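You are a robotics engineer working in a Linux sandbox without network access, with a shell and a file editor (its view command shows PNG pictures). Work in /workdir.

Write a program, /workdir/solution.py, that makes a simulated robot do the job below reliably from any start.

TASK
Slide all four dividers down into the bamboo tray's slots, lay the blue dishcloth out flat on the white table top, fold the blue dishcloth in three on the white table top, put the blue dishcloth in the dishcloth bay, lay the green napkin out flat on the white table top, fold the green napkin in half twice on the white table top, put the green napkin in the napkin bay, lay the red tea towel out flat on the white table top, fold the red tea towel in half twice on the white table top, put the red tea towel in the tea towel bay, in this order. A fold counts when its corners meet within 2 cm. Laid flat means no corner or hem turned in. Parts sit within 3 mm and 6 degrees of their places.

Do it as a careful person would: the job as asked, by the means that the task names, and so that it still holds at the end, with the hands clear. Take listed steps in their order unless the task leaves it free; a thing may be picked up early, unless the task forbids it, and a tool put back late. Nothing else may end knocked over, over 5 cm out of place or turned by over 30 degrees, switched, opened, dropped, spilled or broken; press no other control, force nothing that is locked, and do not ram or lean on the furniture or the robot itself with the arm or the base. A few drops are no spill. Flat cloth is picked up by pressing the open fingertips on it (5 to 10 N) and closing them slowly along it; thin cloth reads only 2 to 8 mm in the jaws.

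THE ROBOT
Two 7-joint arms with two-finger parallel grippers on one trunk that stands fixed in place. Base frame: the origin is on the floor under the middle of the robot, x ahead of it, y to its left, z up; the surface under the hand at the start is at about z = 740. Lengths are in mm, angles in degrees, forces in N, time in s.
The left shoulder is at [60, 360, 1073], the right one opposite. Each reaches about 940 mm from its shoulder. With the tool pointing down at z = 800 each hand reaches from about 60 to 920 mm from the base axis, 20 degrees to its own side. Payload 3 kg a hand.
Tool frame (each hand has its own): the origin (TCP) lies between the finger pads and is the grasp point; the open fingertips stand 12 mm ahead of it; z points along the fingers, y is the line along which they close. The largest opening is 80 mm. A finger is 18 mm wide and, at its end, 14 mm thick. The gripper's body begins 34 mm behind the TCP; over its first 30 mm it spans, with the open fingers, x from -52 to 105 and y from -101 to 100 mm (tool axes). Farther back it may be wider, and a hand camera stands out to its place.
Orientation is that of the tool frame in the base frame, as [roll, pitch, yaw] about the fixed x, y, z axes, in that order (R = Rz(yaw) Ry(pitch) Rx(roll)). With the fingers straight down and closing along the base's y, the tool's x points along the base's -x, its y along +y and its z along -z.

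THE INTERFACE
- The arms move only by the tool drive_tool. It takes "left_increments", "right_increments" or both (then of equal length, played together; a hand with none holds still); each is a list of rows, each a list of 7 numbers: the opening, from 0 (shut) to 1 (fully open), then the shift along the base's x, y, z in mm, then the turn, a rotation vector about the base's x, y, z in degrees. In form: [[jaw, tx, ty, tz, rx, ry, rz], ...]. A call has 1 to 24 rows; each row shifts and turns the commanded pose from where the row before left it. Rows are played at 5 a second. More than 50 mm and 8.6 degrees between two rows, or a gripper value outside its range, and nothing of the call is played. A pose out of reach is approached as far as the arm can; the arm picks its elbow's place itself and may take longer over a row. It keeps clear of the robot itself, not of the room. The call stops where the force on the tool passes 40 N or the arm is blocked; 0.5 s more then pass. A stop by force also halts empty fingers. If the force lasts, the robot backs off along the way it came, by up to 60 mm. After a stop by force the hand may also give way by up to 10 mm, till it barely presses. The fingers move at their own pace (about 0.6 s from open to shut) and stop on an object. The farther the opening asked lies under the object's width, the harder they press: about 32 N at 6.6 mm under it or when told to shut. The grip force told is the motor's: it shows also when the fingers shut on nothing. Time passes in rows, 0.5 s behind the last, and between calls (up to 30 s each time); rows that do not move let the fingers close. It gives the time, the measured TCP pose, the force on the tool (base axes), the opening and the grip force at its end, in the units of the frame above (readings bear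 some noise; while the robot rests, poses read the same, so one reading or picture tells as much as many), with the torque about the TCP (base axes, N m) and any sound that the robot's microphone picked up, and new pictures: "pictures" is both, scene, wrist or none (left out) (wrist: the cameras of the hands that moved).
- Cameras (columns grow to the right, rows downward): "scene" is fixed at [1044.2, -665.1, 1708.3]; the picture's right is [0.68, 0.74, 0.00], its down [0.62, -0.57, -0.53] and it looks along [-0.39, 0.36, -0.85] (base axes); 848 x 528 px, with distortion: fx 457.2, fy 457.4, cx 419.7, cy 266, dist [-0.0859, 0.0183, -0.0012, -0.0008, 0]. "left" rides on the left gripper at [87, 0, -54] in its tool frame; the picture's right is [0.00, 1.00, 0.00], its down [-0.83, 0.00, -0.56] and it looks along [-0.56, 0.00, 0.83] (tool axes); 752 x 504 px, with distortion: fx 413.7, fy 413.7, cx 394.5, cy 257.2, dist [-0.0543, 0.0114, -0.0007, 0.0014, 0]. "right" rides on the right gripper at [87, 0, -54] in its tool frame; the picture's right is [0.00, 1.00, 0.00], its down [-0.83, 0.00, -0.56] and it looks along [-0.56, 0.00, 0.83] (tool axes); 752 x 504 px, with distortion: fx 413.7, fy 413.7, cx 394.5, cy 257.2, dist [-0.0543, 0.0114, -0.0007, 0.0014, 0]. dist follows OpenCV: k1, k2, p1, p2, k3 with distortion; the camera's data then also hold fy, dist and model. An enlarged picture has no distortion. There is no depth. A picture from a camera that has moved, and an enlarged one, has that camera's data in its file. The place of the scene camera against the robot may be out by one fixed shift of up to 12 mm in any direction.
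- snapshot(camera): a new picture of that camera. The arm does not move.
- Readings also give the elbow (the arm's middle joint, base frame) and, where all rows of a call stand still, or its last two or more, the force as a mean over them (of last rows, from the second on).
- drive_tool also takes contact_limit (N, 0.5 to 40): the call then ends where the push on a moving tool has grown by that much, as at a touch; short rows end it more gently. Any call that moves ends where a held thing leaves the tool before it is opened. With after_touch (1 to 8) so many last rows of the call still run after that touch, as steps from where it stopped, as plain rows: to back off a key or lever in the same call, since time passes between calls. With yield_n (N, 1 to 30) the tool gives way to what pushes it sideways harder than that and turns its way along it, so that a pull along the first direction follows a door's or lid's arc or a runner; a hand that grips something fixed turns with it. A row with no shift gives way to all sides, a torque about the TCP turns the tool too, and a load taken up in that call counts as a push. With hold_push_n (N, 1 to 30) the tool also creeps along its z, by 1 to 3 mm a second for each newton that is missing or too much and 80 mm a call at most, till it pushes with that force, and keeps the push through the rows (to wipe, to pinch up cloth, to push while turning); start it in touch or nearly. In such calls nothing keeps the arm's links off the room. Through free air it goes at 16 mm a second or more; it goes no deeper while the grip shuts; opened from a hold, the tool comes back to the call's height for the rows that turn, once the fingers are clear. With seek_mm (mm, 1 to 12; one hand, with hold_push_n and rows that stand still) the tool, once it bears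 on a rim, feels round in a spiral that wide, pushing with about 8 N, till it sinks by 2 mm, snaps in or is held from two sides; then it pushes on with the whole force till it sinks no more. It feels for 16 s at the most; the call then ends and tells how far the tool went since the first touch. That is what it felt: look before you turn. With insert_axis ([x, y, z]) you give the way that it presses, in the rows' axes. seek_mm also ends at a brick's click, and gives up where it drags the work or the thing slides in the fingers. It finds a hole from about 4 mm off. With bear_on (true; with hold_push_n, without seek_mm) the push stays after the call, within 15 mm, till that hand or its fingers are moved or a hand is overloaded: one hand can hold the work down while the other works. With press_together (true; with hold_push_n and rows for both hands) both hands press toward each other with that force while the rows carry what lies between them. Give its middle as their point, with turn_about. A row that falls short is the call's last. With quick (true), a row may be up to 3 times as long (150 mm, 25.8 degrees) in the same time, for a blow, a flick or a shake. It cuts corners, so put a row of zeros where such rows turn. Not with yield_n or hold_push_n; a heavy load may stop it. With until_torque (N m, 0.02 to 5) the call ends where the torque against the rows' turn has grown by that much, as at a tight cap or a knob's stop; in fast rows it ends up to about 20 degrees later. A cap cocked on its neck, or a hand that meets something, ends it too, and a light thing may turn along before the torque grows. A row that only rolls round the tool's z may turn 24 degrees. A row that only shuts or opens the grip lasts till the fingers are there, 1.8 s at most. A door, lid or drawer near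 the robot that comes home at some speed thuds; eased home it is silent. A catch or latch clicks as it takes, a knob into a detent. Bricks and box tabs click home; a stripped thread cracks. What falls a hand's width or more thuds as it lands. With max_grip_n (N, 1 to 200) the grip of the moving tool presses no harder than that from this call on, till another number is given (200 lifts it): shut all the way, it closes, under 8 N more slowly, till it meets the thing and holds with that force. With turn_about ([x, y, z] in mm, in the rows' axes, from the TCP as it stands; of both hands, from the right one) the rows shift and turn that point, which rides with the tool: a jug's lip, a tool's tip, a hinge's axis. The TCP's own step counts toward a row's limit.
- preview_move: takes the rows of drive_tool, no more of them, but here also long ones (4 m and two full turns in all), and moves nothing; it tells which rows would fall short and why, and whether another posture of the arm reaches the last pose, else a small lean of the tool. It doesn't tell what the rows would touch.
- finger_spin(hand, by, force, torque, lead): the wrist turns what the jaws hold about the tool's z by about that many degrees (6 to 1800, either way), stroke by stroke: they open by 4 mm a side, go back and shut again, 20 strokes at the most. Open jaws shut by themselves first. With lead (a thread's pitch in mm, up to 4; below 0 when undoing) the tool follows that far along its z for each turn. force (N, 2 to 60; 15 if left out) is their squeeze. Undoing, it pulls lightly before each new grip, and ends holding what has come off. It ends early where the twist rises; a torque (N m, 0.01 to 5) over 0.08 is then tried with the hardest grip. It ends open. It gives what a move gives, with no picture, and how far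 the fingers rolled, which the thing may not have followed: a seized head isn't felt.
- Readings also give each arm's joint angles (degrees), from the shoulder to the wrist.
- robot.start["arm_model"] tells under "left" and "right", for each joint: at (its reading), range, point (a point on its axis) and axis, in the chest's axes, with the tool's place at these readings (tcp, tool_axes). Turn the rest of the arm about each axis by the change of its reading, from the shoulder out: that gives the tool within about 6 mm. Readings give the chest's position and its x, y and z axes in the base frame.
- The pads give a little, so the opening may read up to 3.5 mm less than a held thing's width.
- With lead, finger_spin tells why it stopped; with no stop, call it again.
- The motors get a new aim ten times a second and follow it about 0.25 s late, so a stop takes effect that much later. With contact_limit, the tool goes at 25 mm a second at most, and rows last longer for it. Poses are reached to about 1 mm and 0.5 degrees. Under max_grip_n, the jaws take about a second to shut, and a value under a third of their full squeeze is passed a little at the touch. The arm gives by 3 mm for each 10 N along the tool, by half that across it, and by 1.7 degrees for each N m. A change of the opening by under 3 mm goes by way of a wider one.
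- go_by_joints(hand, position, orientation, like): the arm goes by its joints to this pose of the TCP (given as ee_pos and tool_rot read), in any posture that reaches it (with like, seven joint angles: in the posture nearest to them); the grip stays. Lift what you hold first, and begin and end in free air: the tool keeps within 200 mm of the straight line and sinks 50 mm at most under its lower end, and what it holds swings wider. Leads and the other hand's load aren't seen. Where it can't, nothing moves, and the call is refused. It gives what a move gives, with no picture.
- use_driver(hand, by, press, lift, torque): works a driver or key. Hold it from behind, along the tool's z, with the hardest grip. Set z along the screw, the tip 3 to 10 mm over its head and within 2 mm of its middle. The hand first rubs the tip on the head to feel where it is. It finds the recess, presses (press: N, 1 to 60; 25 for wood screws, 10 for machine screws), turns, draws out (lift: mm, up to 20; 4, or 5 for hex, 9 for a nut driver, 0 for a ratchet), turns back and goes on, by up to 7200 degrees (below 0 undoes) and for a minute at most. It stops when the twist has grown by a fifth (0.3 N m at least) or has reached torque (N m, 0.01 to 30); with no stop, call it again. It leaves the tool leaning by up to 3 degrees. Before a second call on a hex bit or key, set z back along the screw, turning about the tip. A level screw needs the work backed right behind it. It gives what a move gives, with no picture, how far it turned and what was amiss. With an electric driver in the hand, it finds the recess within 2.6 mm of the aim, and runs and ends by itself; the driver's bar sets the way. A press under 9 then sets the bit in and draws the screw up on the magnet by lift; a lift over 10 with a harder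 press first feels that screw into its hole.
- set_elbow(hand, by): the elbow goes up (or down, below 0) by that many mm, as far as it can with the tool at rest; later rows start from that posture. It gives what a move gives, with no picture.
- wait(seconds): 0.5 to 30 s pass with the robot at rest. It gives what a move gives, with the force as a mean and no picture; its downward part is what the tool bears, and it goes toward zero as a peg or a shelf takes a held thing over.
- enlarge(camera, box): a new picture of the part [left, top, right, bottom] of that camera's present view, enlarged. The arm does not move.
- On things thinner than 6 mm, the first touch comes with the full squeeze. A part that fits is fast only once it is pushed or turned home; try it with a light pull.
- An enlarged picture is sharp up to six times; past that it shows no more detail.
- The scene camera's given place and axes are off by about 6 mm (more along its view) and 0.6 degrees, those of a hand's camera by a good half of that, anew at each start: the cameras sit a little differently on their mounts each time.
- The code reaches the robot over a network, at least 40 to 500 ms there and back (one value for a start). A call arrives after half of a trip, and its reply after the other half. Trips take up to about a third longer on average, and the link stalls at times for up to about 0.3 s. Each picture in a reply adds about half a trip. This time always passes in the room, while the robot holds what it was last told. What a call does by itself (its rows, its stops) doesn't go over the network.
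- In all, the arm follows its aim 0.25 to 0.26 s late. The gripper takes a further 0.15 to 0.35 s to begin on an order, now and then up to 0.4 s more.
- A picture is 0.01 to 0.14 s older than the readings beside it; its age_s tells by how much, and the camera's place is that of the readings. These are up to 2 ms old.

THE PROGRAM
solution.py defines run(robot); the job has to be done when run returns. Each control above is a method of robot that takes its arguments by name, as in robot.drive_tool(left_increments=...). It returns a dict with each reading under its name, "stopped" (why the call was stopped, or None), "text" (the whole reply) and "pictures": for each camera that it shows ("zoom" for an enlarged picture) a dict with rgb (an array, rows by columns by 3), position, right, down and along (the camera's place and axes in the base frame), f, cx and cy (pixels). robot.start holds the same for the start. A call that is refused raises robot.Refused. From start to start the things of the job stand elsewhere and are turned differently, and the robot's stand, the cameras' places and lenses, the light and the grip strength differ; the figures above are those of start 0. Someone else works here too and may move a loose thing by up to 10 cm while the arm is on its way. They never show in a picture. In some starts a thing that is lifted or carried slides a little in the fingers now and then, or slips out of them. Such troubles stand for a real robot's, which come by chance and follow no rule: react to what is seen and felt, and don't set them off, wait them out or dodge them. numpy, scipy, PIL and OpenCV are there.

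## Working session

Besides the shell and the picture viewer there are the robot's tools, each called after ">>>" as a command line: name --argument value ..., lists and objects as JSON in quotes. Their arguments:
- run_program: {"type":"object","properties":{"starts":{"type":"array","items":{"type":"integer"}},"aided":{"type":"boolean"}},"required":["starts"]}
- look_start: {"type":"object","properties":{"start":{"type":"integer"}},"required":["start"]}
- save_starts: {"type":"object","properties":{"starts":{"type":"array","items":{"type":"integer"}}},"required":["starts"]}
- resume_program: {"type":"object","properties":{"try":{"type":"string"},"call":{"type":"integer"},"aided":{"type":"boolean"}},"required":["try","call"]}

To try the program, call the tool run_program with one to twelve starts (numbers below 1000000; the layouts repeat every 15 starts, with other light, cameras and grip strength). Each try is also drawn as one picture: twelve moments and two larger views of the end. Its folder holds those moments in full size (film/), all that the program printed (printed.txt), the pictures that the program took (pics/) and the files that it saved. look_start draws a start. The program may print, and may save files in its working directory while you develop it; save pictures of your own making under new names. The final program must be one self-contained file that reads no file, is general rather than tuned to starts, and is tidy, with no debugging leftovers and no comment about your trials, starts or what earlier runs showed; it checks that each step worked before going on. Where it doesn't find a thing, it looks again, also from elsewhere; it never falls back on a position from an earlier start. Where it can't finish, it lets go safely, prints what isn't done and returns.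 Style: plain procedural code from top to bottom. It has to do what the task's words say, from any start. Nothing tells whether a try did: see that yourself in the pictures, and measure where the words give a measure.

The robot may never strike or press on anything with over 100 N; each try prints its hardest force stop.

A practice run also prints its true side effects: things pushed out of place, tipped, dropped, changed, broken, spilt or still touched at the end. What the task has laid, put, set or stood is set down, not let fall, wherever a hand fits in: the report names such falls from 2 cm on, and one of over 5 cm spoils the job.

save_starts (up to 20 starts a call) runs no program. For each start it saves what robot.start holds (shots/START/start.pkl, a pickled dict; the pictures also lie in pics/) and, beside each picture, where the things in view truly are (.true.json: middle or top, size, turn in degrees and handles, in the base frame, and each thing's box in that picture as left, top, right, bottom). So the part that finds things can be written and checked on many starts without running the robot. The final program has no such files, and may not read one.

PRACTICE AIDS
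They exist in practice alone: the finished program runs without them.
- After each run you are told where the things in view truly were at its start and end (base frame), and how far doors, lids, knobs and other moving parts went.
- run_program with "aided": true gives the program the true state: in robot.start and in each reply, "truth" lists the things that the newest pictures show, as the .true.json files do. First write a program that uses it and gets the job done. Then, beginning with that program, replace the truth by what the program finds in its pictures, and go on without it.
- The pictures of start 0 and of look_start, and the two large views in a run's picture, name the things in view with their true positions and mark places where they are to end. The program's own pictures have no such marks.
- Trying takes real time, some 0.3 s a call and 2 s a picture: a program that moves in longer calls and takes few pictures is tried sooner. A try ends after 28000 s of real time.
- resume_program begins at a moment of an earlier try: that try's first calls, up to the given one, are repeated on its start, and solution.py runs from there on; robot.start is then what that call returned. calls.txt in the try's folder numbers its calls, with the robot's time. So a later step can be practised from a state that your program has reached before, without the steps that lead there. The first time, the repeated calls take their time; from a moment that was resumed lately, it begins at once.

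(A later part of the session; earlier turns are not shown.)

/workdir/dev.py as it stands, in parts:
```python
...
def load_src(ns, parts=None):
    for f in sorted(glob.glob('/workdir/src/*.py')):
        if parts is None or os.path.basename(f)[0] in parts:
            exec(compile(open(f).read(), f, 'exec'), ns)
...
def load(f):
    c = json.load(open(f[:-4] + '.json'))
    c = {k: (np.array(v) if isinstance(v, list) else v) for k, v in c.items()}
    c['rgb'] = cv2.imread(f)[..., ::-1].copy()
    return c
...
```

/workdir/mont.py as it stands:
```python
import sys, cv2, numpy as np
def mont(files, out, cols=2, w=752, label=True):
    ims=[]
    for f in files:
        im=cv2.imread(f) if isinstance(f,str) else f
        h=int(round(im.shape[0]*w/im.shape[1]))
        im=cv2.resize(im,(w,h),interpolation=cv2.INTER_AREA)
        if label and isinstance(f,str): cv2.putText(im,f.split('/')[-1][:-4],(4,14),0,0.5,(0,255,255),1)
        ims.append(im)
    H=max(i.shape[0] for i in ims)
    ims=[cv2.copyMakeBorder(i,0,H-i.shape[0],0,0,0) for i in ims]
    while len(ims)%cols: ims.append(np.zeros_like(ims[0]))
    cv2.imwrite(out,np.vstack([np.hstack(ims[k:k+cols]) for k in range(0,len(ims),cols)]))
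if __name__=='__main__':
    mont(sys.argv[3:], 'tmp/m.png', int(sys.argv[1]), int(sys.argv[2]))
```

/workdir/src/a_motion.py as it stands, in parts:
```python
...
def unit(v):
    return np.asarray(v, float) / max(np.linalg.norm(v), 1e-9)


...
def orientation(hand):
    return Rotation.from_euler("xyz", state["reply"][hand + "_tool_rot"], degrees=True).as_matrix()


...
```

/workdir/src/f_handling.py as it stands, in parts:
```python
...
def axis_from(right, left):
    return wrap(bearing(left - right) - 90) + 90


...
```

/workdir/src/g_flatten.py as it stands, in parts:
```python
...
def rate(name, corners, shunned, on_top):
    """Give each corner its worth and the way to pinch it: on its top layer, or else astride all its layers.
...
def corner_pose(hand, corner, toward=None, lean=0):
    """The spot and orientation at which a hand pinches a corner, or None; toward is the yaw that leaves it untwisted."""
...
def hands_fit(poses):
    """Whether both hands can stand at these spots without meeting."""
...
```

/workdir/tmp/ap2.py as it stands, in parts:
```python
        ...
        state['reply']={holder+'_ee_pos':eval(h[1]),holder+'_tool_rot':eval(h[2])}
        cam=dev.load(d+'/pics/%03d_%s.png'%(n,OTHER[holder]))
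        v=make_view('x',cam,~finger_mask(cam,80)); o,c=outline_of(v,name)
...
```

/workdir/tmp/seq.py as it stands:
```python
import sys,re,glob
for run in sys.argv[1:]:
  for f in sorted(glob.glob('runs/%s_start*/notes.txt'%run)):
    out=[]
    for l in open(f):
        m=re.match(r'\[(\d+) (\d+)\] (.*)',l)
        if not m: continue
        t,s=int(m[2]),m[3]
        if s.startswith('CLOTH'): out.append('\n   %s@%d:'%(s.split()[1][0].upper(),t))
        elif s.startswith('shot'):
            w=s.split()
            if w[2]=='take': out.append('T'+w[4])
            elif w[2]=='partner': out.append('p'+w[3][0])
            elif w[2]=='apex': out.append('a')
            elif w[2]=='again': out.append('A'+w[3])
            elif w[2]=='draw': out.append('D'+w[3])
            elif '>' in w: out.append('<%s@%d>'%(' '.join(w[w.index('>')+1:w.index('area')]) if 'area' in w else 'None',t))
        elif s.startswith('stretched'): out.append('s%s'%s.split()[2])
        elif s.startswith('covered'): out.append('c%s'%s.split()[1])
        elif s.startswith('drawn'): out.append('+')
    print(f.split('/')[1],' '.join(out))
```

View /workdir/tmp/m.png

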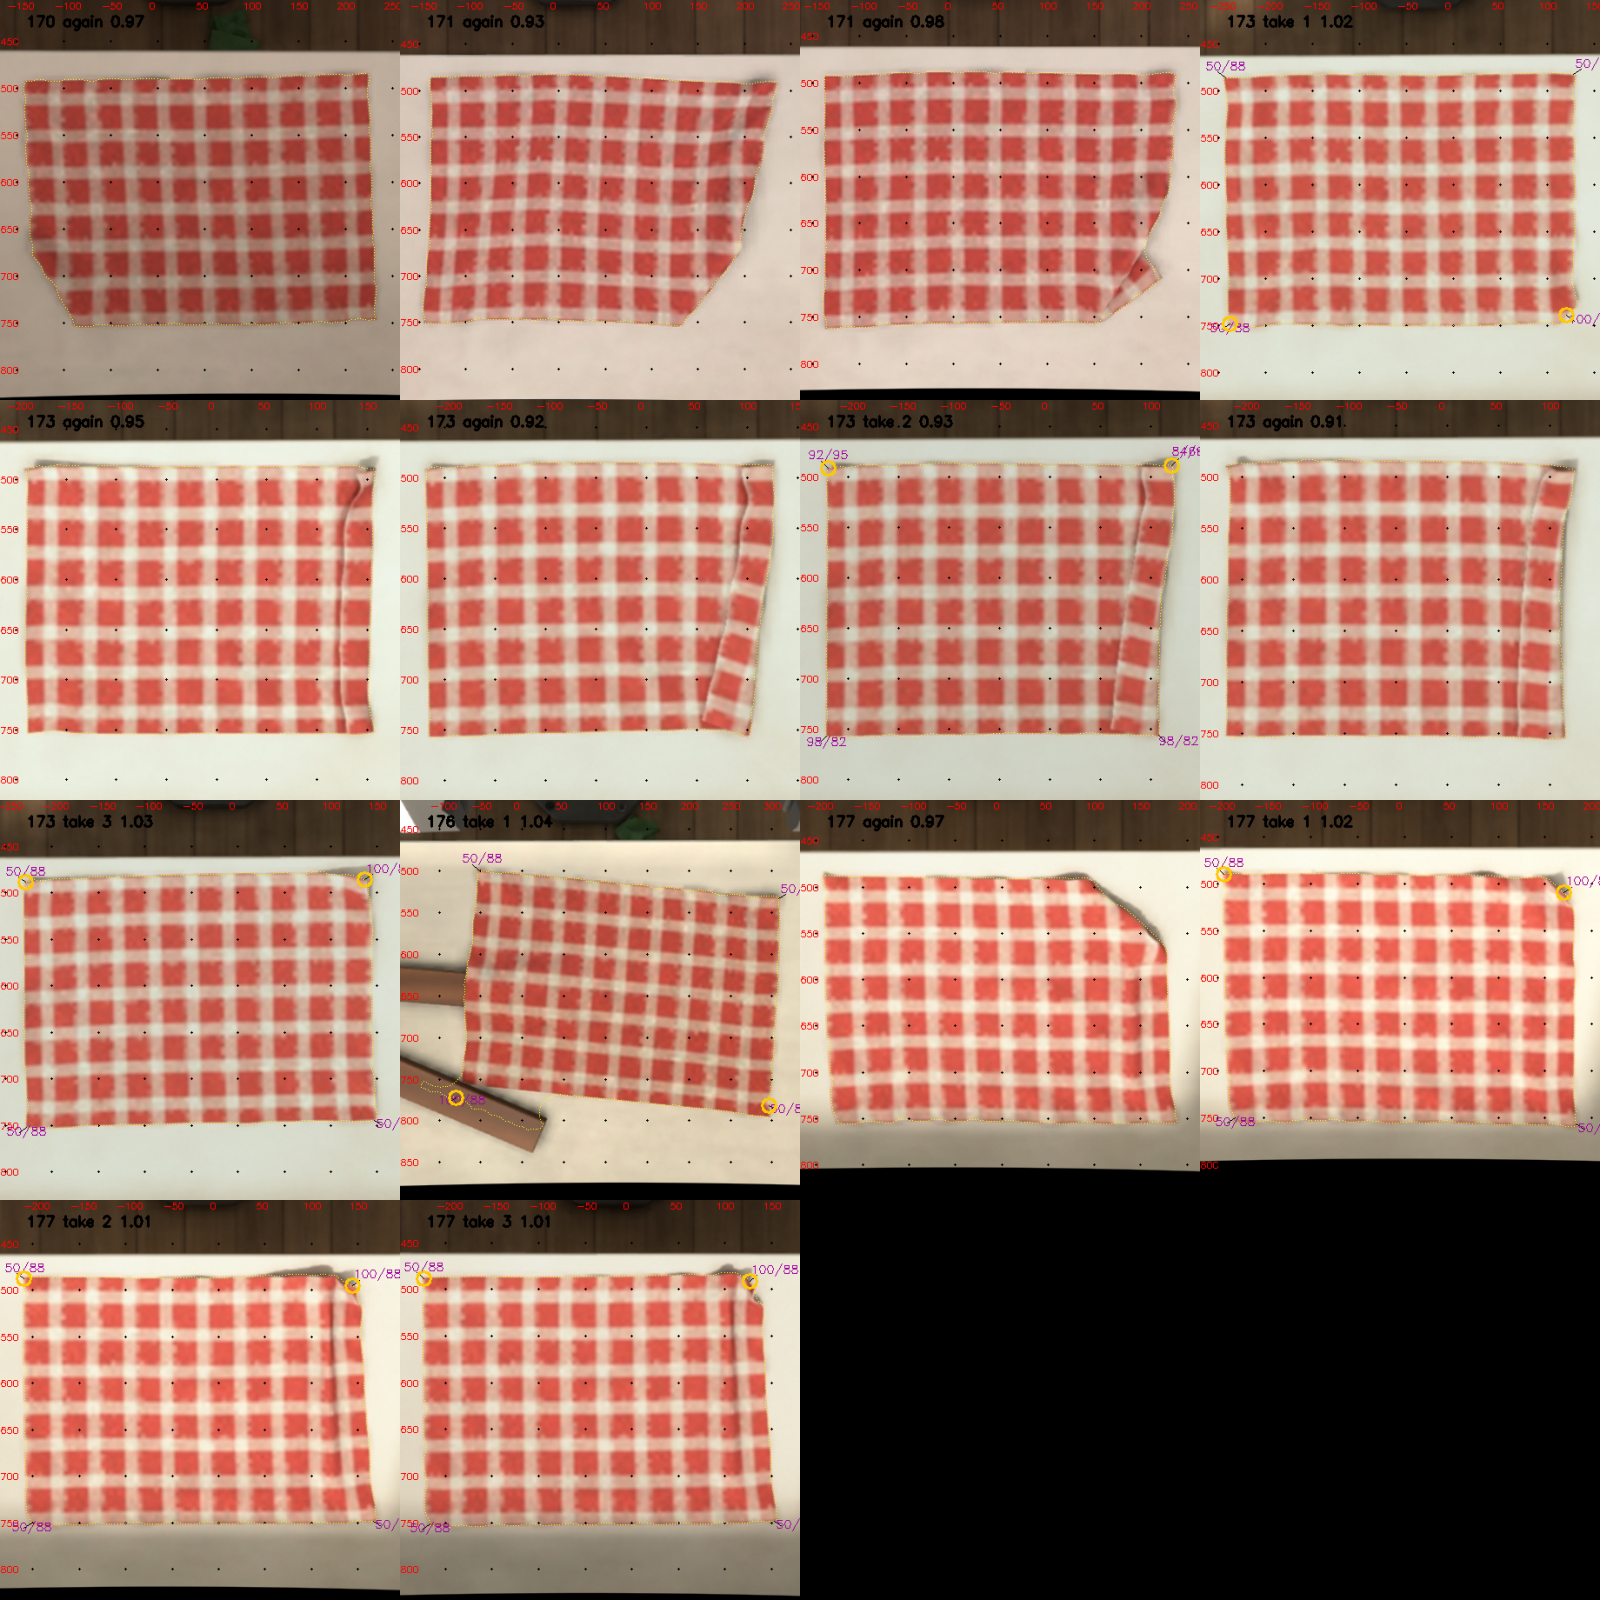

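```bash
cd /workdir; cat >> dev.py <<'E'

def picture_at(d, n, hand, tcp=None):
    """The picture that logged call n returned, found by the order of the calls."""
    import re
    best = None
    for f in sorted(glob.glob('%s/pics/*_%s.png' % (d, hand))):
        k = int(os.path.basename(f)[:3])
        if abs(k - n) > 25: continue
        c = json.load(open(f[:-4] + '.json'))
        score = abs(np.linalg.norm(np.array(c['position']) - tcp) - 102.4) * 3 + abs(k - n) * 0.2 if tcp is not None else abs(k - n)
        if best is None or score < best[0]: best = (score, f)
    return load(best[1])
E
sed -i "s|cam=dev.load(d+'/pics/%03d_%s.png'%(n,OTHER\[holder\]))|cam=dev.picture_at(d,n,OTHER[holder],eval([x for x in hs if x is not h][0][1]))|" tmp/ap2.py; python3 tmp/ap2.py 038
```

```text
168 gre right [715.6, -100.2, 779.3] [179.9, 20.0, -108.0] apex [617.  89.] [(array([617.,  90.]), -21, 42, -21, 0)]
169 red left [766.4, 268.8, 780.2] [180.0, 19.9, 90.0] apex [610.  12.] [(array([614.,  -6.]), 26, 60, 26, 0)]
169 gre right [718.2, -96.8, 778.2] [-179.9, 20.0, -107.5] apex [806. 410.] []
169 gre left [765.5, 203.3, 779.3] [180.0, 19.9, 90.1] apex [559.   2.] [(array([559.,   2.]), 5, 42, 5, 0)]
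170 gre right [716.0, -105.8, 778.3] [-179.7, 20.0, -108.0] apex [611.  90.] [(array([611.,  91.]), -20, 42, -20, 0)]
170 red right [703.9, -137.7, 777.5] [-179.7, 20.0, -108.1] apex [666. 375.] [(array([668., 398.]), -7, 60, -7, 0)]
171 red right [697.6, -153.2, 779.0] [180.0, 19.8, -107.9] apex [578.  23.] [(array([578.,  23.]), -6, 60, -6, 9)]
171 red right [698.0, -156.1, 777.7] [-179.8, 20.0, -107.8] apex [578.  23.] [(array([578.,  23.]), -6, 60, -6, 9)]
171 red left [765.1, 265.7, 774.5] [179.9, 20.0, 89.9] apex [566. -25.] [(array([575.,  74.]), -10, 60, -10, 0)]
172 gre left [766.7, 144.8, 778.2] [-180.0, 19.8, 89.9] apex [578. -18.] [(array([578., -15.]), -9, 42, -9, 0)]
172 gre left [764.8, 146.6, 777.4] [-179.8, 20.3, 90.1] apex [602.  28.] []
172 gre left [764.5, 146.2, 778.2] [-180.0, 20.1, 89.7] apex [603. -32.] [(array([605., -39.]), 15, 42, 15, 0)]
172 gre left [765.0, 142.8, 778.2] [179.7, 20.1, 89.5] apex [606.  27.] []
172 gre right [721.1, -140.6, 779.0] [-179.8, 20.1, -107.8] apex [698. 103.] [(array([698., 102.]), 19, 60, 19, 0)]
173 red left [764.9, 152.1, 778.6] [180.0, 20.1, 90.1] apex [593.  65.] [(array([ 639., -125.]), 14, 60, 14, 0)]
173 red right [701.0, -243.9, 778.6] [179.7, 19.8, -108.2] apex [552. -60.] [(array([552., -57.]), -12, 60, -12, 0)]
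174 gre right [719.1, -89.3, 779.1] [179.9, 20.1, -107.7] apex [658. 124.] [(array([658., 128.]), -41, 42, -41, 0)]
175 red left [764.4, 267.4, 776.8] [-180.0, 20.0, 89.8] apex [606.   3.] [(array([606.,   1.]), 14, 60, 14, 0)]
175 gre right [716.6, -97.2, 775.1] [-180.0, 20.0, -107.8] apex [830. 401.] []
176 gre right [718.6, -96.4, 776.4] [-179.9, 19.6, -107.6] apex [621.  84.] [(array([621.,  85.]), -21, 42, -21, 9)]
176 gre right [718.6, -97.8, 779.4] [-179.8, 20.1, -107.6] apex [624.  88.] [(array([624.,  89.]), -21, 42, -21, 0)]
176 gre right [719.0, -97.9, 777.3] [179.7, 20.2, -107.7] apex [621.  84.] [(array([621.,  85.]), -21, 42, -21, 0)]
176 gre right [718.3, -97.5, 778.2] [-179.8, 20.1, -107.6] apex [621.  84.] [(array([621.,  85.]), -21, 42, -21, 9)]
176 gre left [764.6, 204.2, 779.3] [179.9, 19.9, 90.2] apex [684. -20.] []
176 red right [700.7, -154.3, 777.4] [-179.7, 19.8, -107.8] apex [684. 386.] [(array([702., 511.]), -36, 60, -36, 0)]
176 red right [699.7, -154.3, 777.7] [179.8, 20.0, -108.0] apex [684. 386.] [(array([702., 511.]), -36, 60, -36, 0)]
177 red right [696.8, -254.6, 777.2] [-180.0, 20.0, -108.0] apex [601. -82.] [(array([676.,  90.]), -37, 60, -37, 0)]
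177 red left [765.9, 141.0, 779.3] [179.9, 20.2, 90.1] apex [432.  68.] [(array([ 662., -201.]), 147, 60, 147, 0)]
177 red right [705.4, -234.0, 778.3] [-180.0, 20.2, -108.0] apex [587. -42.] [(array([587., -41.]), -2, 60, -2, 0)]
177 red left [766.6, 167.3, 778.7] [180.0, 20.0, 90.2] apex [ 595. -114.] [(array([ 599., -126.]), 29, 60, 29, 0)]
178 gre left [764.6, 193.3, 778.1] [180.0, 20.1, 90.2] apex [597.  35.] [(array([597.,  39.]), -14, 42, -14, 0)]
178 gre left [765.3, 196.1, 777.7] [-179.8, 19.8, 90.1] apex [596.  33.] [(array([596.,  37.]), -14, 42, -14, 0)]
178 gre left [765.5, 198.2, 777.6] [-179.9, 20.0, 89.6] apex [617.  22.] [(array([617.,  24.]), -7, 42, -7, 0)]
178 gre left [765.4, 194.4, 778.0] [179.9, 20.0, 89.9] apex [609.  89.] []
178 gre right [724.7, -74.6, 777.3] [-180.0, 19.9, -108.1] apex [605.  81.] []
178 gre right [724.8, -73.9, 777.6] [-180.0, 19.9, -108.1] apex [629.  47.] [(array([649., 102.]), -39, 42, -39, 0)]
179 red right [698.0, -159.1, 778.4] [180.0, 20.0, -107.8] apex [609. -14.] [(array([632., 147.]), -18, 60, -18, 0)]
```

View /workdir/tmp/m.png

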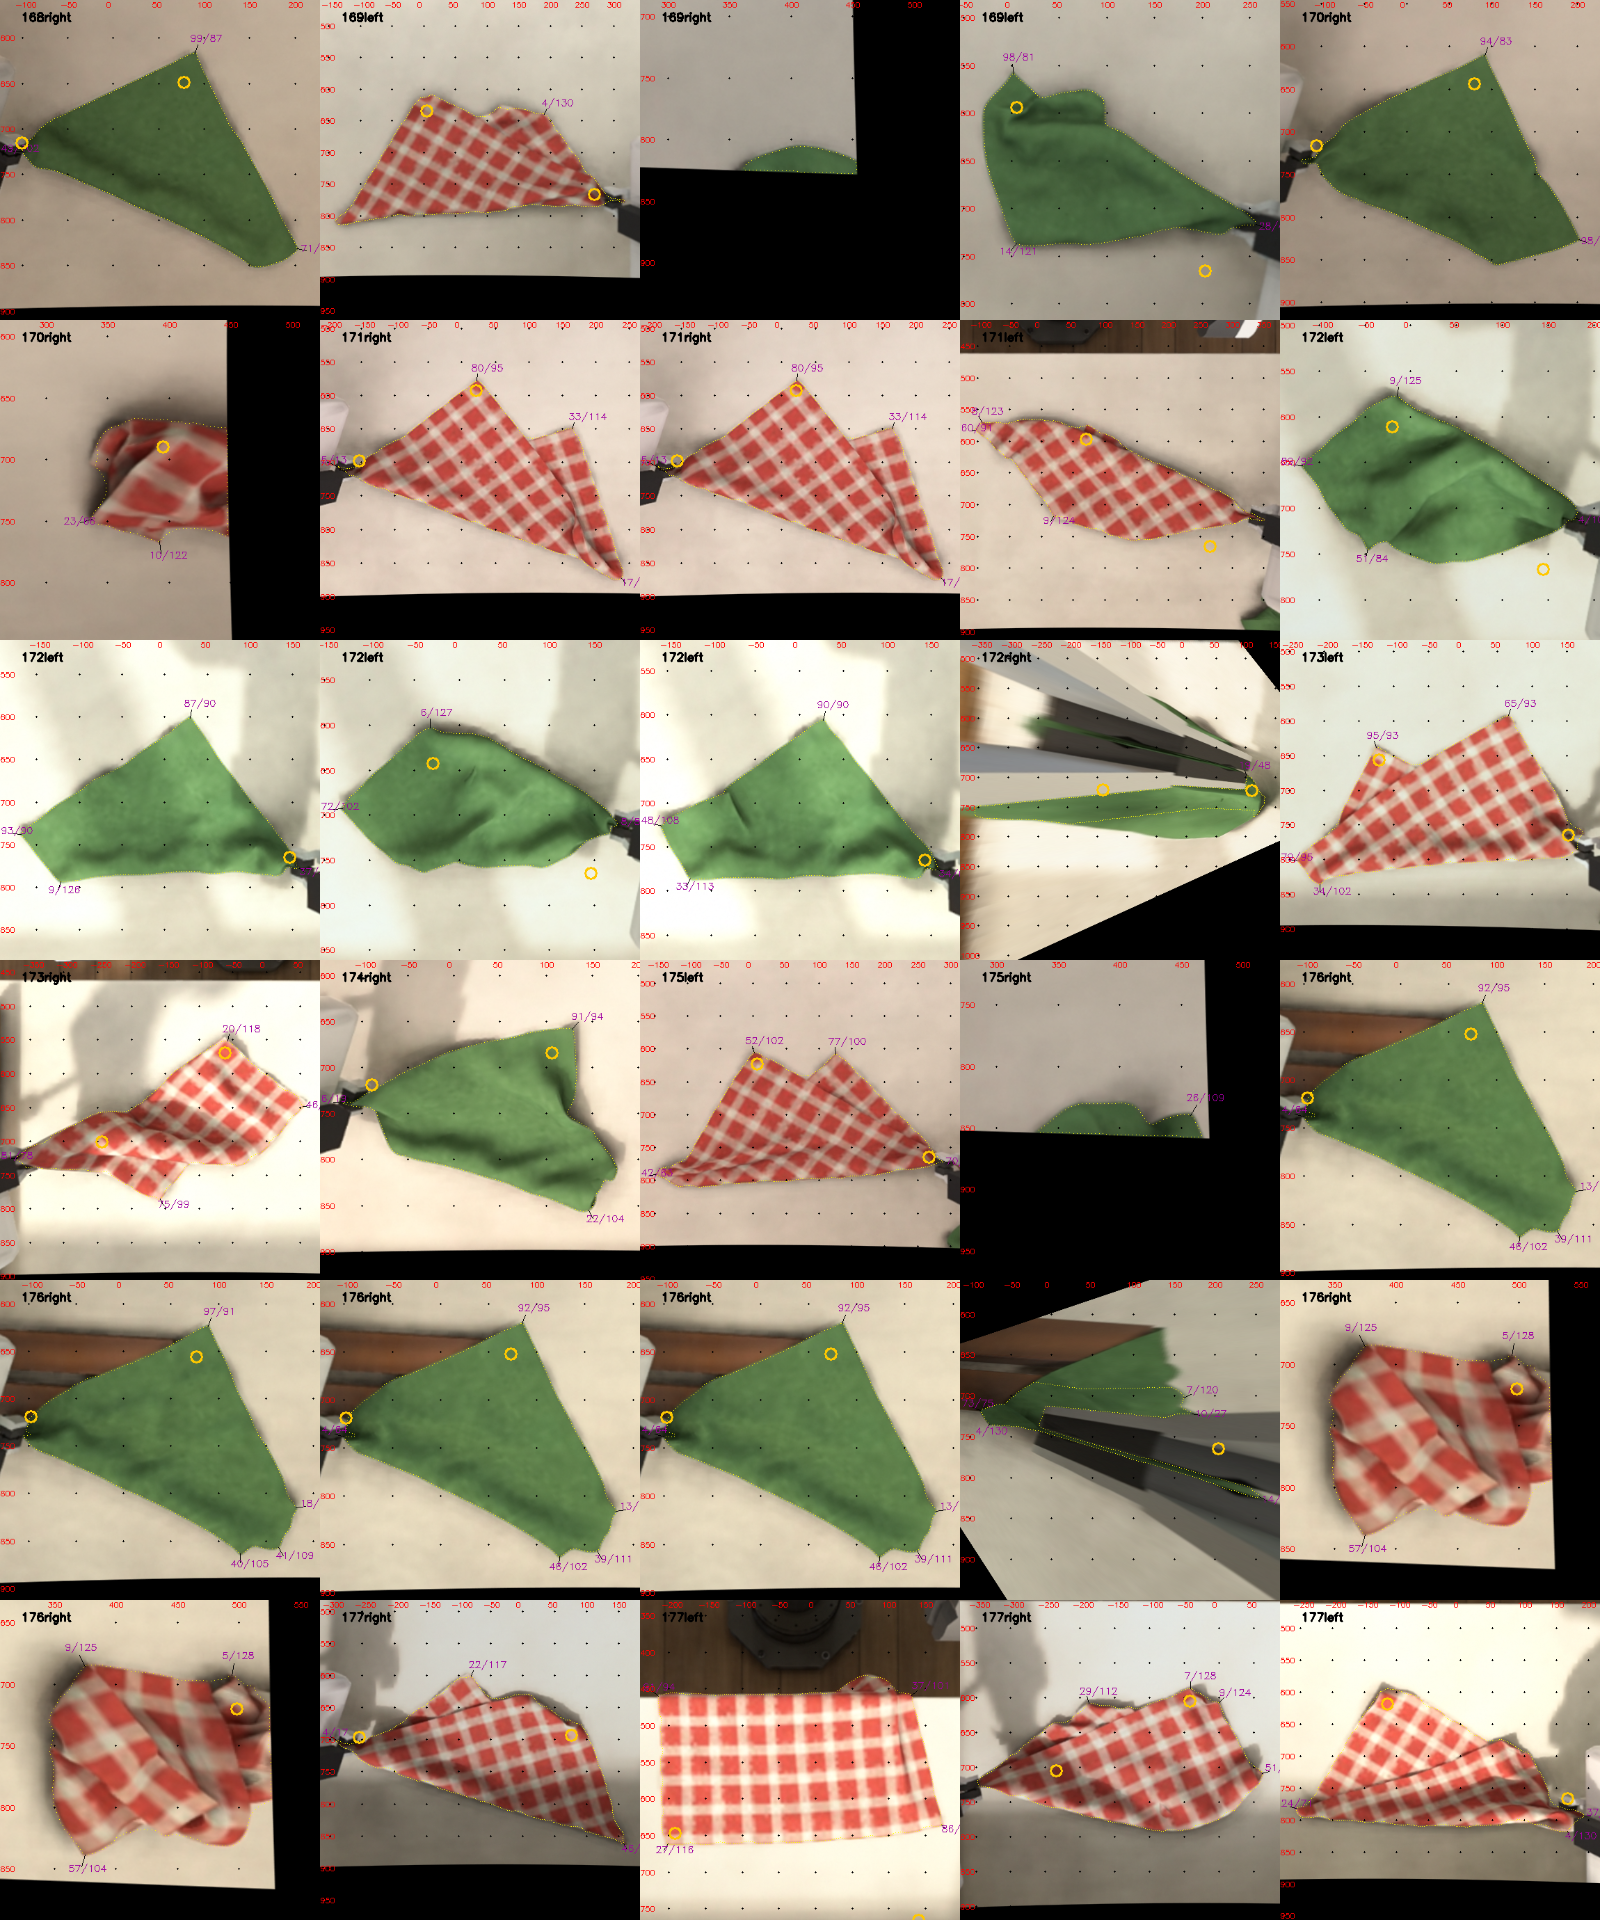

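```bash
cd /workdir; cat > tmp/ap3.py <<'E'
import sys; sys.path.insert(0,'/workdir')
import dev; dev.load_src(globals())
state.update(edge=460., filled=[],white={},tray=np.array([752,-555,740,0,0,0.]))
for holder,p,rot,tip,inw in (('left',[764.8,146.6,777.4],[-179.8,20.3,90.1],[602,28],10),('right',[724.7,-74.6,777.3],[-180,19.9,-108.1],[605,81],-20),('left',[765.5,194.4,778],[179.9,20,89.9],[609,89],5)):
    state['reply']={holder+'_ee_pos':p,holder+'_tool_rot':rot}
    hand=OTHER[holder]; held=at(p,TABLE)
    for top in (True,False):
      c=rate('green napkin',[dict(tip=at(tip,742),inward=inw,angle=90,rating=.9)],[],top)[0]
      for lean in (0,9,17,22):
        ends={hand:c['tip'],holder:held}
        pose=corner_pose(hand,c,axis_from(ends['right'],ends['left'])-90-90*SIDE[hand],lean)
        poses={hand:pose,holder:(held,orientation(holder))}
        chord = at(sum(SIDE[hand] * (spot - 110 * R[:, 2]) for hand, (spot, R) in poses.items()), 0)
        facing = [-SIDE[hand] * unit(chord) @ R for hand, (_, R) in poses.items()]
        print(holder,top,lean,np.round(chord),round(np.linalg.norm(chord)),[round(max(55, 130 * abs(y) + 15 * abs(x), 115 * x + 30 * abs(y))) for x,y,_ in facing],hands_fit(poses))
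E
python3 tmp/ap3.py
```

```text
left True 0 [130. 151.   0.] 199 [94, 95] False
left True 9 [147. 154.   0.] 212 [89, 100] True
left True 17 [161. 156.   0.] 225 [85, 103] True
left True 22 [170. 158.   0.] 232 [82, 105] True
left False 0 [145. 154.   0.] 212 [90, 100] True
left False 9 [165. 157.   0.] 228 [84, 104] True
left False 17 [183. 160.   0.] 243 [80, 107] True
left False 22 [193. 162.   0.] 252 [77, 109] True
right True 0 [-76. 180.   0.] 195 [105, 96] False
right True 9 [-92. 185.   0.] 207 [100, 101] False
right True 17 [-106.  191.    0.] 218 [96, 105] False
right True 22 [-115.  194.    0.] 225 [93, 107] True
right False 0 [-91. 185.   0.] 206 [101, 101] False
right False 9 [-110.  192.    0.] 221 [95, 106] True
right False 17 [-127.  198.    0.] 235 [90, 110] True
right False 22 [-137.  202.    0.] 244 [87, 111] True
left True 0 [123. 140.   0.] 186 [101, 96] False
left True 9 [140. 142.   0.] 199 [96, 101] False
left True 17 [155. 143.   0.] 210 [91, 105] False
left True 22 [164. 144.   0.] 218 [88, 107] True
left False 0 [138. 141.   0.] 198 [96, 101] False
left False 9 [159. 143.   0.] 214 [90, 106] False
left False 17 [176. 145.   0.] 228 [85, 109] True
left False 22 [187. 146.   0.] 237 [82, 111] True
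```

```bash
cd /workdir; grep -n "draw\|drawn" runs/038_start171/notes.txt runs/038_start177/notes.txt | cut -c1-220; python3 tmp/seq.py 035 036 037 | grep "R@" | cut -c1-400; python3 mont.py 3 460 runs/038_start171/r04.png runs/038_start171/r05.png $(ls runs/038_start177/r*.png | tail -1)
```

```text
runs/038_start171/notes.txt:18:[74 190] shot 5 draw 0.80 area 76577 at [620.   70.5] [347.5 195.1 330.3 272.4] [16.4 20.4]
runs/038_start171/notes.txt:19:[75 191] shot 6 draw 0.79 area 76461 at [620.4  70.5] [346.9 195.3 329.8 273.1] [15.8 20. ]
runs/038_start171/notes.txt:41:[146 351] shot 12 draw 0.76 area 72740 at [566.8  28.1] [228.7 306.9 228.5 349.9] [19.7 25. ]
runs/038_start171/notes.txt:42:[150 360] drawn 850 0 {'left': array([81.3,  2. ,  0. ]), 'right': array([77.6, -2. ,  0. ])} None
runs/038_start171/notes.txt:48:[166 391] shot 14 draw 0.72 area 68981 at [557.8  40.6] [197.5 325.1 208.1 368.9] [15.3 19.1]
runs/038_start171/notes.txt:49:[170 401] drawn 850 0 {'left': array([99.3,  2. ,  0. ]), 'right': array([101.6,  -2. ,   0. ])} None
runs/038_start171/notes.txt:55:[186 438] shot 16 draw 0.77 area 74380 at [558.9  46.8] [201.8 374.1 198.2 368.1] [4.2 4.6]
runs/038_start171/notes.txt:56:[190 449] drawn 850 0 {'left': array([99.9,  2. ,  0. ]), 'right': array([98.4, -2. ,  0. ])} None
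runs/038_start177/notes.txt:18:[77 202] shot 5 draw 0.71 area 68396 at [534.4 -14. ] [199.2 370.2 177.4 360.9] [7.5 6.8]
runs/038_start177/notes.txt:19:[81 213] drawn 850 0 {'left': array([158.7,   2. ,   0. ]), 'right': array([100.1,  -2. ,   0. ])} None
runs/038_start177/notes.txt:25:[97 252] shot 7 draw 0.59 area 56871 at [531.9 -12.3] [191.5 369.8 116.3 378.9] [4.9 6.6]
runs/038_start177/notes.txt:26:[101 263] drawn 850 0 {'left': array([185.5,   2. ,   0. ]), 'right': array([112.,  -2.,   0.])} None
runs/038_start177/notes.txt:32:[117 300] shot 9 draw 0.74 area 71199 at [553.5 -29. ] [199.  377.9 203.4 335.4] [16.5 11.4]
runs/038_start177/notes.txt:33:[122 313] drawn 850 0 {'left': array([112.1,   2. ,   0. ]), 'right': array([94.4, -2. ,  0. ])} None
runs/038_start177/notes.txt:39:[138 354] shot 11 draw 0.78 area 74991 at [558.9 -38.4] [204.1 376.7 222.6 334.7] [9.2 9.6]
runs/038_start177/notes.txt:40:[143 365] drawn 850 0 {'left': array([86.9,  2. ,  0. ]), 'right': array([95.3, -2. ,  0. ])} None
runs/038_start177/notes.txt:64:[219 556] shot 19 draw 0.82 area 78521 at [608.9 -72.8] [291.2 252.9 329.6 258.8] [10.3  8.9]
   R@292: T0.20 pF s390 a s221 c0.88 D0.69 D0.70 T0.70 pF s404 a pF s434 a s219 c1.0 D0.87 + <flat@542> <folded once@571> <folded@610> <crumpled@657> T0.28 pF
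   R@356: T0.19 pF s433 a s340 c1.0 D0.81 + <flat@468> <crumpled@499> T0.70 s206 c0.99 D0.76 + D0.91 + T0.96 pF s435 a s293 pF s424 a
   R@265: T0.19 pF s433 a s323 c1.0 D0.80 + <flat@385> <folded once@415> <crumpled@443> T0.21 pF s268 c0.09 pT s425 a s186 c1.0 D0.76 + D1.00 + T1.01 s237 c1.0 D0.86 + D1.02 + T1.02
   R@324: T0.26 s318 c0.75 pT s420 a s317 c1.0 D0.75 + <flat@468> <crumpled@500> T0.50 pF s432 a s355 c0.91 D0.64 + T1.01 s339 c1.0 D0.81 + T1.03 s334 c1.0 D0.81
   R@256: T0.20 pF s432 a s215 c1.0 D0.84 + D0.98 + T1.00 T1.00 pF s433 a a s214 c0.87 D0.59 D0.59 T0.59 pF s432 a a s360 c0.48 pF s433 a s317 c1.0
   R@248: T0.19 pF s328 c0.6 pT pT s413 a s320 c0.98 D0.66 + T0.91 s336 c1.0 D0.79 + T0.94 s243 c0.63 pT pT pT s351 c0.5 pF s430 a s338 c0.4 pF
   R@74: T0.16 pF s236 c0.18 pT s430 a s306 c0.23 pT s424 a s188 c0.91 D0.56 + D0.71 + T0.71 pF
   R@71: T0.16 pF s383 pF s393 a s230 c0.99 D0.78 + T0.98 pF s436 a s321 c0.99 D0.63 + T0.93 s293 c1.0 D0.67
   R@89: T0.20 pF s422 a s336 c0.85 D0.64 + T0.99 s335 c0.85 D0.63 + T0.87 pF s435 a s325 c0.11 pF s433
   R@84: T0.13 pF s434 a s206 c1.0 D0.84 + D1.02 + <flat@235> <folded once@258> <folded@309>
   R@77: T0.11 T0.11 pF s355 c0.33 pT s394 a s317 c0.42 pT pT s400 a s293 c1.0 D0.66 +
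   R@69: T0.17 pF s233 c0.03 pT s427 a s181 c0.72 pT s396 a s311 c0.38 pT s339 c0.03 pF s379
```

View /workdir/tmp/m.png

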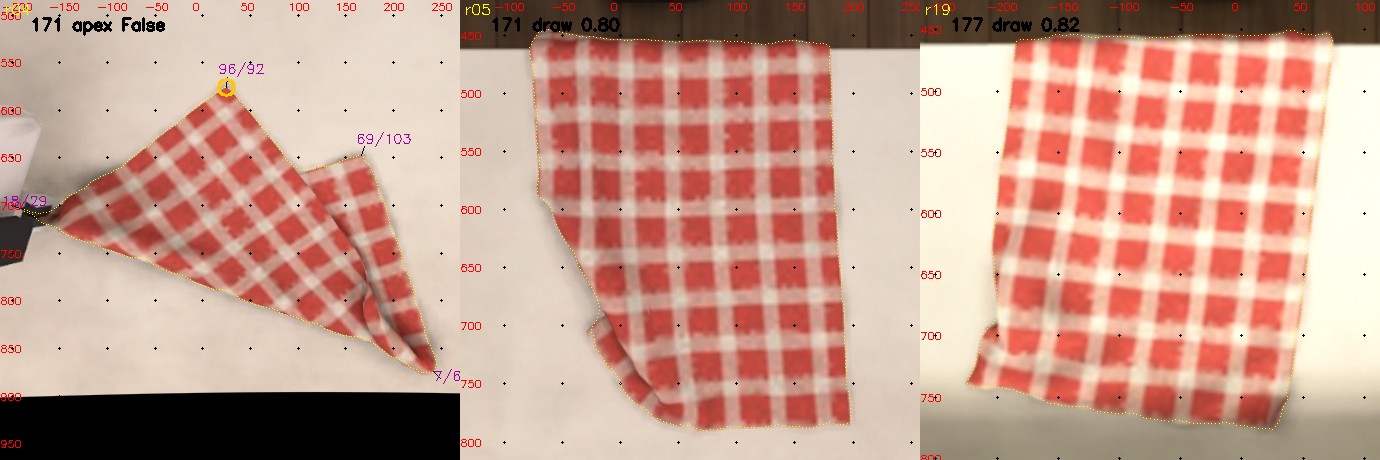

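```bash
cd /workdir; cat ed.py; cat fake4.py | head -80; ls old | tail -5
```

```text
import re
def sub(path, old, new):
    t=open(path).read(); assert t.count(old)==1,(path,old[:60],t.count(old)); open(path,'w').write(t.replace(old,new))
def func(path, name, new):
    t=open(path).read()
    m=re.search(r'^def %s\(.*?(?=^\n\n(?:def |# |[A-Z])|\Z)'%name,t,re.S|re.M); assert m,(name)
    open(path,'w').write(t[:m.start()]+new.strip('\n')+'\n'+t[m.end():])
"""Kinematic dry run of the cloth stage on scripted outlines: catches crashes, rows out of reach and hands too close."""
import sys, os, glob, fake, numpy as np, dev, cv2
from scipy.spatial.transform import Rotation
os.makedirs('/workdir/tmp/dry', exist_ok=True); os.chdir('/workdir/tmp/dry')
ns = {}; dev.load_src(ns); dev.hooks(ns, False); st = ns['state']; h_ = ns['heading']
name = list(ns['CLOTHS'])[int(sys.argv[1])]; ty = float(sys.argv[2]); portrait = len(sys.argv) > 3
f = fake.Fake('/workdir/runs/027_start90', 0, lambda s, h: 2.0); d = f.drive_tool
taut = []
def drive(**kw):
    if kw.get('contact_limit') == 2.5:
        want = taut.pop(0); now = f.r['left_ee_pos'][1] - f.r['right_ee_pos'][1]; e = (want + 8 - now) / 2
        kw['left_increments'] = [[0, 0, e / 4, 0, 0, 0, 0]] * 4; kw['right_increments'] = [[0, 0, -e / 4, 0, 0, 0, 0]] * 4
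    for h in ('left', 'right'):
        p = np.array(f.r[h + '_ee_pos']); R = Rotation.from_euler('xyz', f.r[h + '_tool_rot'], degrees=True); worst = (0,); lean = (0,); low = (999,)
        for row in kw.get(h + '_increments', []):
            p = p + row[1:4]; R = Rotation.from_rotvec(row[4:], degrees=True) * R; M = R.as_matrix()
            m = ns['reach_margin'](h, p, M); l = round(np.degrees(np.arccos(np.clip(-M[2, 2], -1, 1))))
            if m < worst[0]: worst = (m, p.round(), l)
            if l > lean[0] and row[0] == 0: lean = (l, p.round())
            z = min((p + M @ c)[2] for c in [(x, y, -34) for x in (-32, 32) for y in (-100, 100)] + [(105, y, -34) for y in (-30, 30)])
            if z < low[0]: low = (round(z), p.round(), l)
        if worst[0] < -2: print('   OUT OF REACH', h, worst, sys._getframe(2).f_code.co_name)
        if lean[0] > 30: print('   lean', h, lean, sys._getframe(2).f_code.co_name)
        if low[0] < 755: print('   LOW BODY', h, low, sys._getframe(2).f_code.co_name)
    kw.pop('pictures', None); r = d(**kw); r['left_force'] = r['right_force'] = [0, 0, 7.]
    if kw.get('contact_limit') == 2.5: r['stopped'] = 'taut'
    return r
f.drive_tool = drive; f.wait = lambda **kw: f.r
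ns['begin'](f); st.update(edge=460, tray=np.array([752, ty, 740, 0, 0, 0.]), filled=[0, 1, 2, 3]); st['way round'] = 1; st['home'] = st['tray'].copy()
y0 = ns['work_place'](0)[1]
def poly(q):
    q = [np.array([*p[:2], 742.]) for p in q]; n = len(q)
    if np.cross(q[1] - q[0], q[2] - q[1])[2] < 0: q = q[::-1]
    o = np.vstack([np.linspace(q[i], q[(i + 1) % n], int(np.linalg.norm(q[i] - q[(i + 1) % n])), endpoint=False) for i in range(n)])
    return ns['ndimage'].gaussian_filter1d(o, 1.5, axis=0, mode='wrap'), np.zeros(len(o), bool)
def rect(c, a, la, lb):
    return poly([np.array([*c, 742.]) + sa * la / 2 * h_(a) + sb * lb / 2 * h_(a + 90) for sa, sb in ((-1, -1), (1, -1), (1, 1), (-1, 1))])
a, b = ns['CLOTHS'][name]['sides']; D = np.hypot(a, b); A, B = (b, a) if portrait else (a, b)
def holder(): return [h for h in ns['HANDS'] if ns['has_cloth'](h)][0]
def kite():
    h = holder(); p = ns['position'](h); t = -102 * ns['SIDE'][h]
    return poly([p, p + (D - 20) * h_(t), p + (a - 15) * h_(t + 35 * ns['SIDE'][h])])
def apex():
    h = holder(); p = ns['position'](h); t = ns['SPREAD_AXIS'][h] - 90 - 90 * ns['SIDE'][h]
    return poly([p, p + (D - 40) * h_(t), p + (B - 25) * h_(t - np.degrees(np.arctan2(A, B)) * ns['SIDE'][h])])
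taut += [D - 40, B - 35, B - 20]; ns['weave_of'] = lambda *a: 0
line = min(ns['bay_place'](name)[0], 735)
script = [lambda: rect((700, y0 + 300), 20, 110, 130), kite, apex, lambda: rect((455 + (A - 50) / 2, y0), 0, A - 50, B), lambda: rect((490 + (A - 25) / 2, y0), 0, A - 25, B), lambda: rect((455 + (A - 50) / 2, y0), 0, A - 50, B),
          lambda: rect(((533 if name[0] == 'b' else 473 if portrait else 492) + A / 2, y0), 1, A, B)]
if name[0] == 'b': script += [lambda: rect((575, y0), 0, 85, 250)] * 2 + [lambda: rect(ns['bay_place'](name)[:2], 0, 85, 250)]
else: script += [lambda: rect((665, y0 + 20), 45, b, a / 2)] + [lambda: rect((670 - b / 4, y0), 0, b / 2, a / 2)] * 2 + [lambda: rect(ns['bay_place'](name)[:2], 90, b / 2, a / 2)]
it = iter(script); ns['outline_of'] = lambda *a: next(it)(); ns['view_of'] = lambda h: None; ns['locate_tray'] = lambda: 1
ns["holds"] = lambda *a: True; ns["sample"] = lambda *a: np.zeros((3, 3, 3)); ns["project"] = lambda *a: 0; ns["view_of"] = lambda h: {"logs": 0}; ns["share_on_table"] = lambda *a: 1.0
st['by end'] = bool(os.environ.get('END'))
print(ns['put_away'](name), f.r['right_ee_pos'], st['tray'])
src_0625
src_0810
src_1250
src_1330
src_a
```

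```bash
cd /workdir; cp -r src old/src_1420; cat > tmp/de.py <<'E'
import sys,glob,re,cv2,numpy as np
ims=[]
for run in sys.argv[1:]:
  for d in sorted(glob.glob('runs/%s_start*'%run)):
    try: L=open(d+'/notes.txt').read().split('\n')
    except: continue
    for i,l in enumerate(L):
        m=re.search(r'shot (\d+) take \d+ (0\.9[7-9]|1\.0)',l)
        if m: print(d,l[:160], glob.glob(d+'/c%02d*.png'%int(m[1])))
E
python3 tmp/de.py 031 032 033 034 035 036 037 038; ls runs/*/c*w.png | wc -l
```

```text
runs/034_start132 [271 625] shot 16 take 1 1.00 area 62407 at [618.4 -34.9] [249.  247.1 254.8 251.9] [8.5 8.7] []
runs/034_start134 [208 552] shot 11 take 2 1.00 area 62753 at [618.1  64. ] [251.9 251.1 252.1 250.7] [16.5 24.3] []
runs/034_start142 [242 563] shot 12 take 4 1.01 area 62968 at [612.9 -12.6] [249.9 252.9 257.7 243.6] [8.4 9.4] []
runs/034_start143 [209 527] shot 10 take 2 1.00 area 95837 at [616.  -56.2] [262.8 366.7 264.9 365.6] [21.1 26.9] []
runs/034_start143 [273 698] shot 16 take 4 1.01 area 97605 at [617.3 -73.7] [262.5 369.4 264.4 373.6] [13.9 20.7] []
runs/036_start149 [265 628] shot 14 take 1 1.01 area 97066 at [670.5  39.3] [373.  264.1 371.4 257.9] [ 7.9 10.6] []
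runs/036_start149 [291 694] shot 17 take 2 1.02 area 98073 at [672.2  65.3] [370.8 265.9 371.7 263.6] [ 7.6 10.6] []
runs/036_start151 [252 614] shot 11 take 1 1.01 area 97363 at [618.2  -5. ] [264.9 370.1 262.7 370.3] [10.9 15.3] []
runs/036_start151 [273 663] shot 13 take 2 1.03 area 98606 at [618.5 -38.1] [265.2 375.8 266.  368.8] [10.1 14.9] []
runs/036_start153 [166 392] shot 6 take 1 1.00 area 96309 at [644.3  95.6] [364.4 263.9 375.4 257.1] [4.3 1.8] []
runs/036_start153 [175 407] shot 7 take 1 1.00 area 96088 at [644.6  95.9] [365.  262.2 373.  258.9] [2.9 2.3] []
runs/037_start156 [79 221] shot 6 take 1 0.97 area 60625 at [615.1  79. ] [250.8 243.8 251.6 249.3] [23.2 33.1] []
runs/037_start156 [100 272] shot 8 take 2 0.97 area 60825 at [616.8  47.1] [255.9 220.9 255.4 263.5] [15.  15.1] []
runs/037_start159 [94 245] shot 7 take 1 0.98 area 94623 at [662.5  94.4] [372.6 260.6 360.7 262.9] [21.7 30.4] []
runs/037_start161 [86 227] shot 6 take 1 0.99 area 95176 at [614.5  15.6] [267.3 355.6 255.2 373.1] [10.4  7. ] []
runs/037_start164 [73 199] shot 5 take 1 1.00 area 62226 at [617.   66.2] [251.6 251.7 250.5 248.7] [14.9 20.8] []
runs/037_start164 [93 248] shot 7 take 2 0.98 area 61457 at [615.9  61.7] [251.4 247.8 253.7 249.6] [22.1 27.9] []
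runs/037_start166 [73 232] shot 5 take 1 1.02 area 63798 at [615.6 -44.3] [255.4 253.7 252.5 250.3] [ 7.4 10.9] []
runs/037_start166 [93 282] shot 7 take 2 1.03 area 64525 at [616.8 -49. ] [253.6 256.4 254.3 252.9] [ 8.5 12.1] []
runs/038_start168 [202 497] shot 18 take 3 1.01 area 63287 at [618.   53.1] [252.9 252.  253.  249.2] [10.4 16. ] []
runs/038_start173 [135 324] shot 10 take 1 1.02 area 98172 at [615.5 -57.2] [266.  369.1 266.  370.7] [ 7.5 11.3] []
runs/038_start173 [235 547] shot 20 take 3 1.03 area 99464 at [614.5 -42.6] [267.1 373.9 266.8 372.9] [ 6.7 10.2] []
runs/038_start174 [142 367] shot 12 take 2 0.99 area 61626 at [616.8  38.7] [247.8 250.4 251.3 245.7] [ 9.1 14.2] []
runs/038_start176 [221 527] shot 20 take 1 1.04 area 100024 at [650.  118.7] [289.  379.2 248.7 364.5] [43.3 13.8] []
runs/038_start177 [103 267] shot 8 take 1 1.02 area 97708 at [622.4  -5.1] [264.1 369.3 264.2 373.7] [12.2 18.6] []
runs/038_start177 [124 317] shot 10 take 2 1.01 area 96926 at [618.2 -25.2] [264.4 374.1 266.9 358.3] [ 9.5 12.5] []
runs/038_start177 [145 369] shot 12 take 3 1.01 area 97492 at [618.9 -38.8] [266.  374.8 266.9 359.1] [ 8.6 12.1] []
16
```

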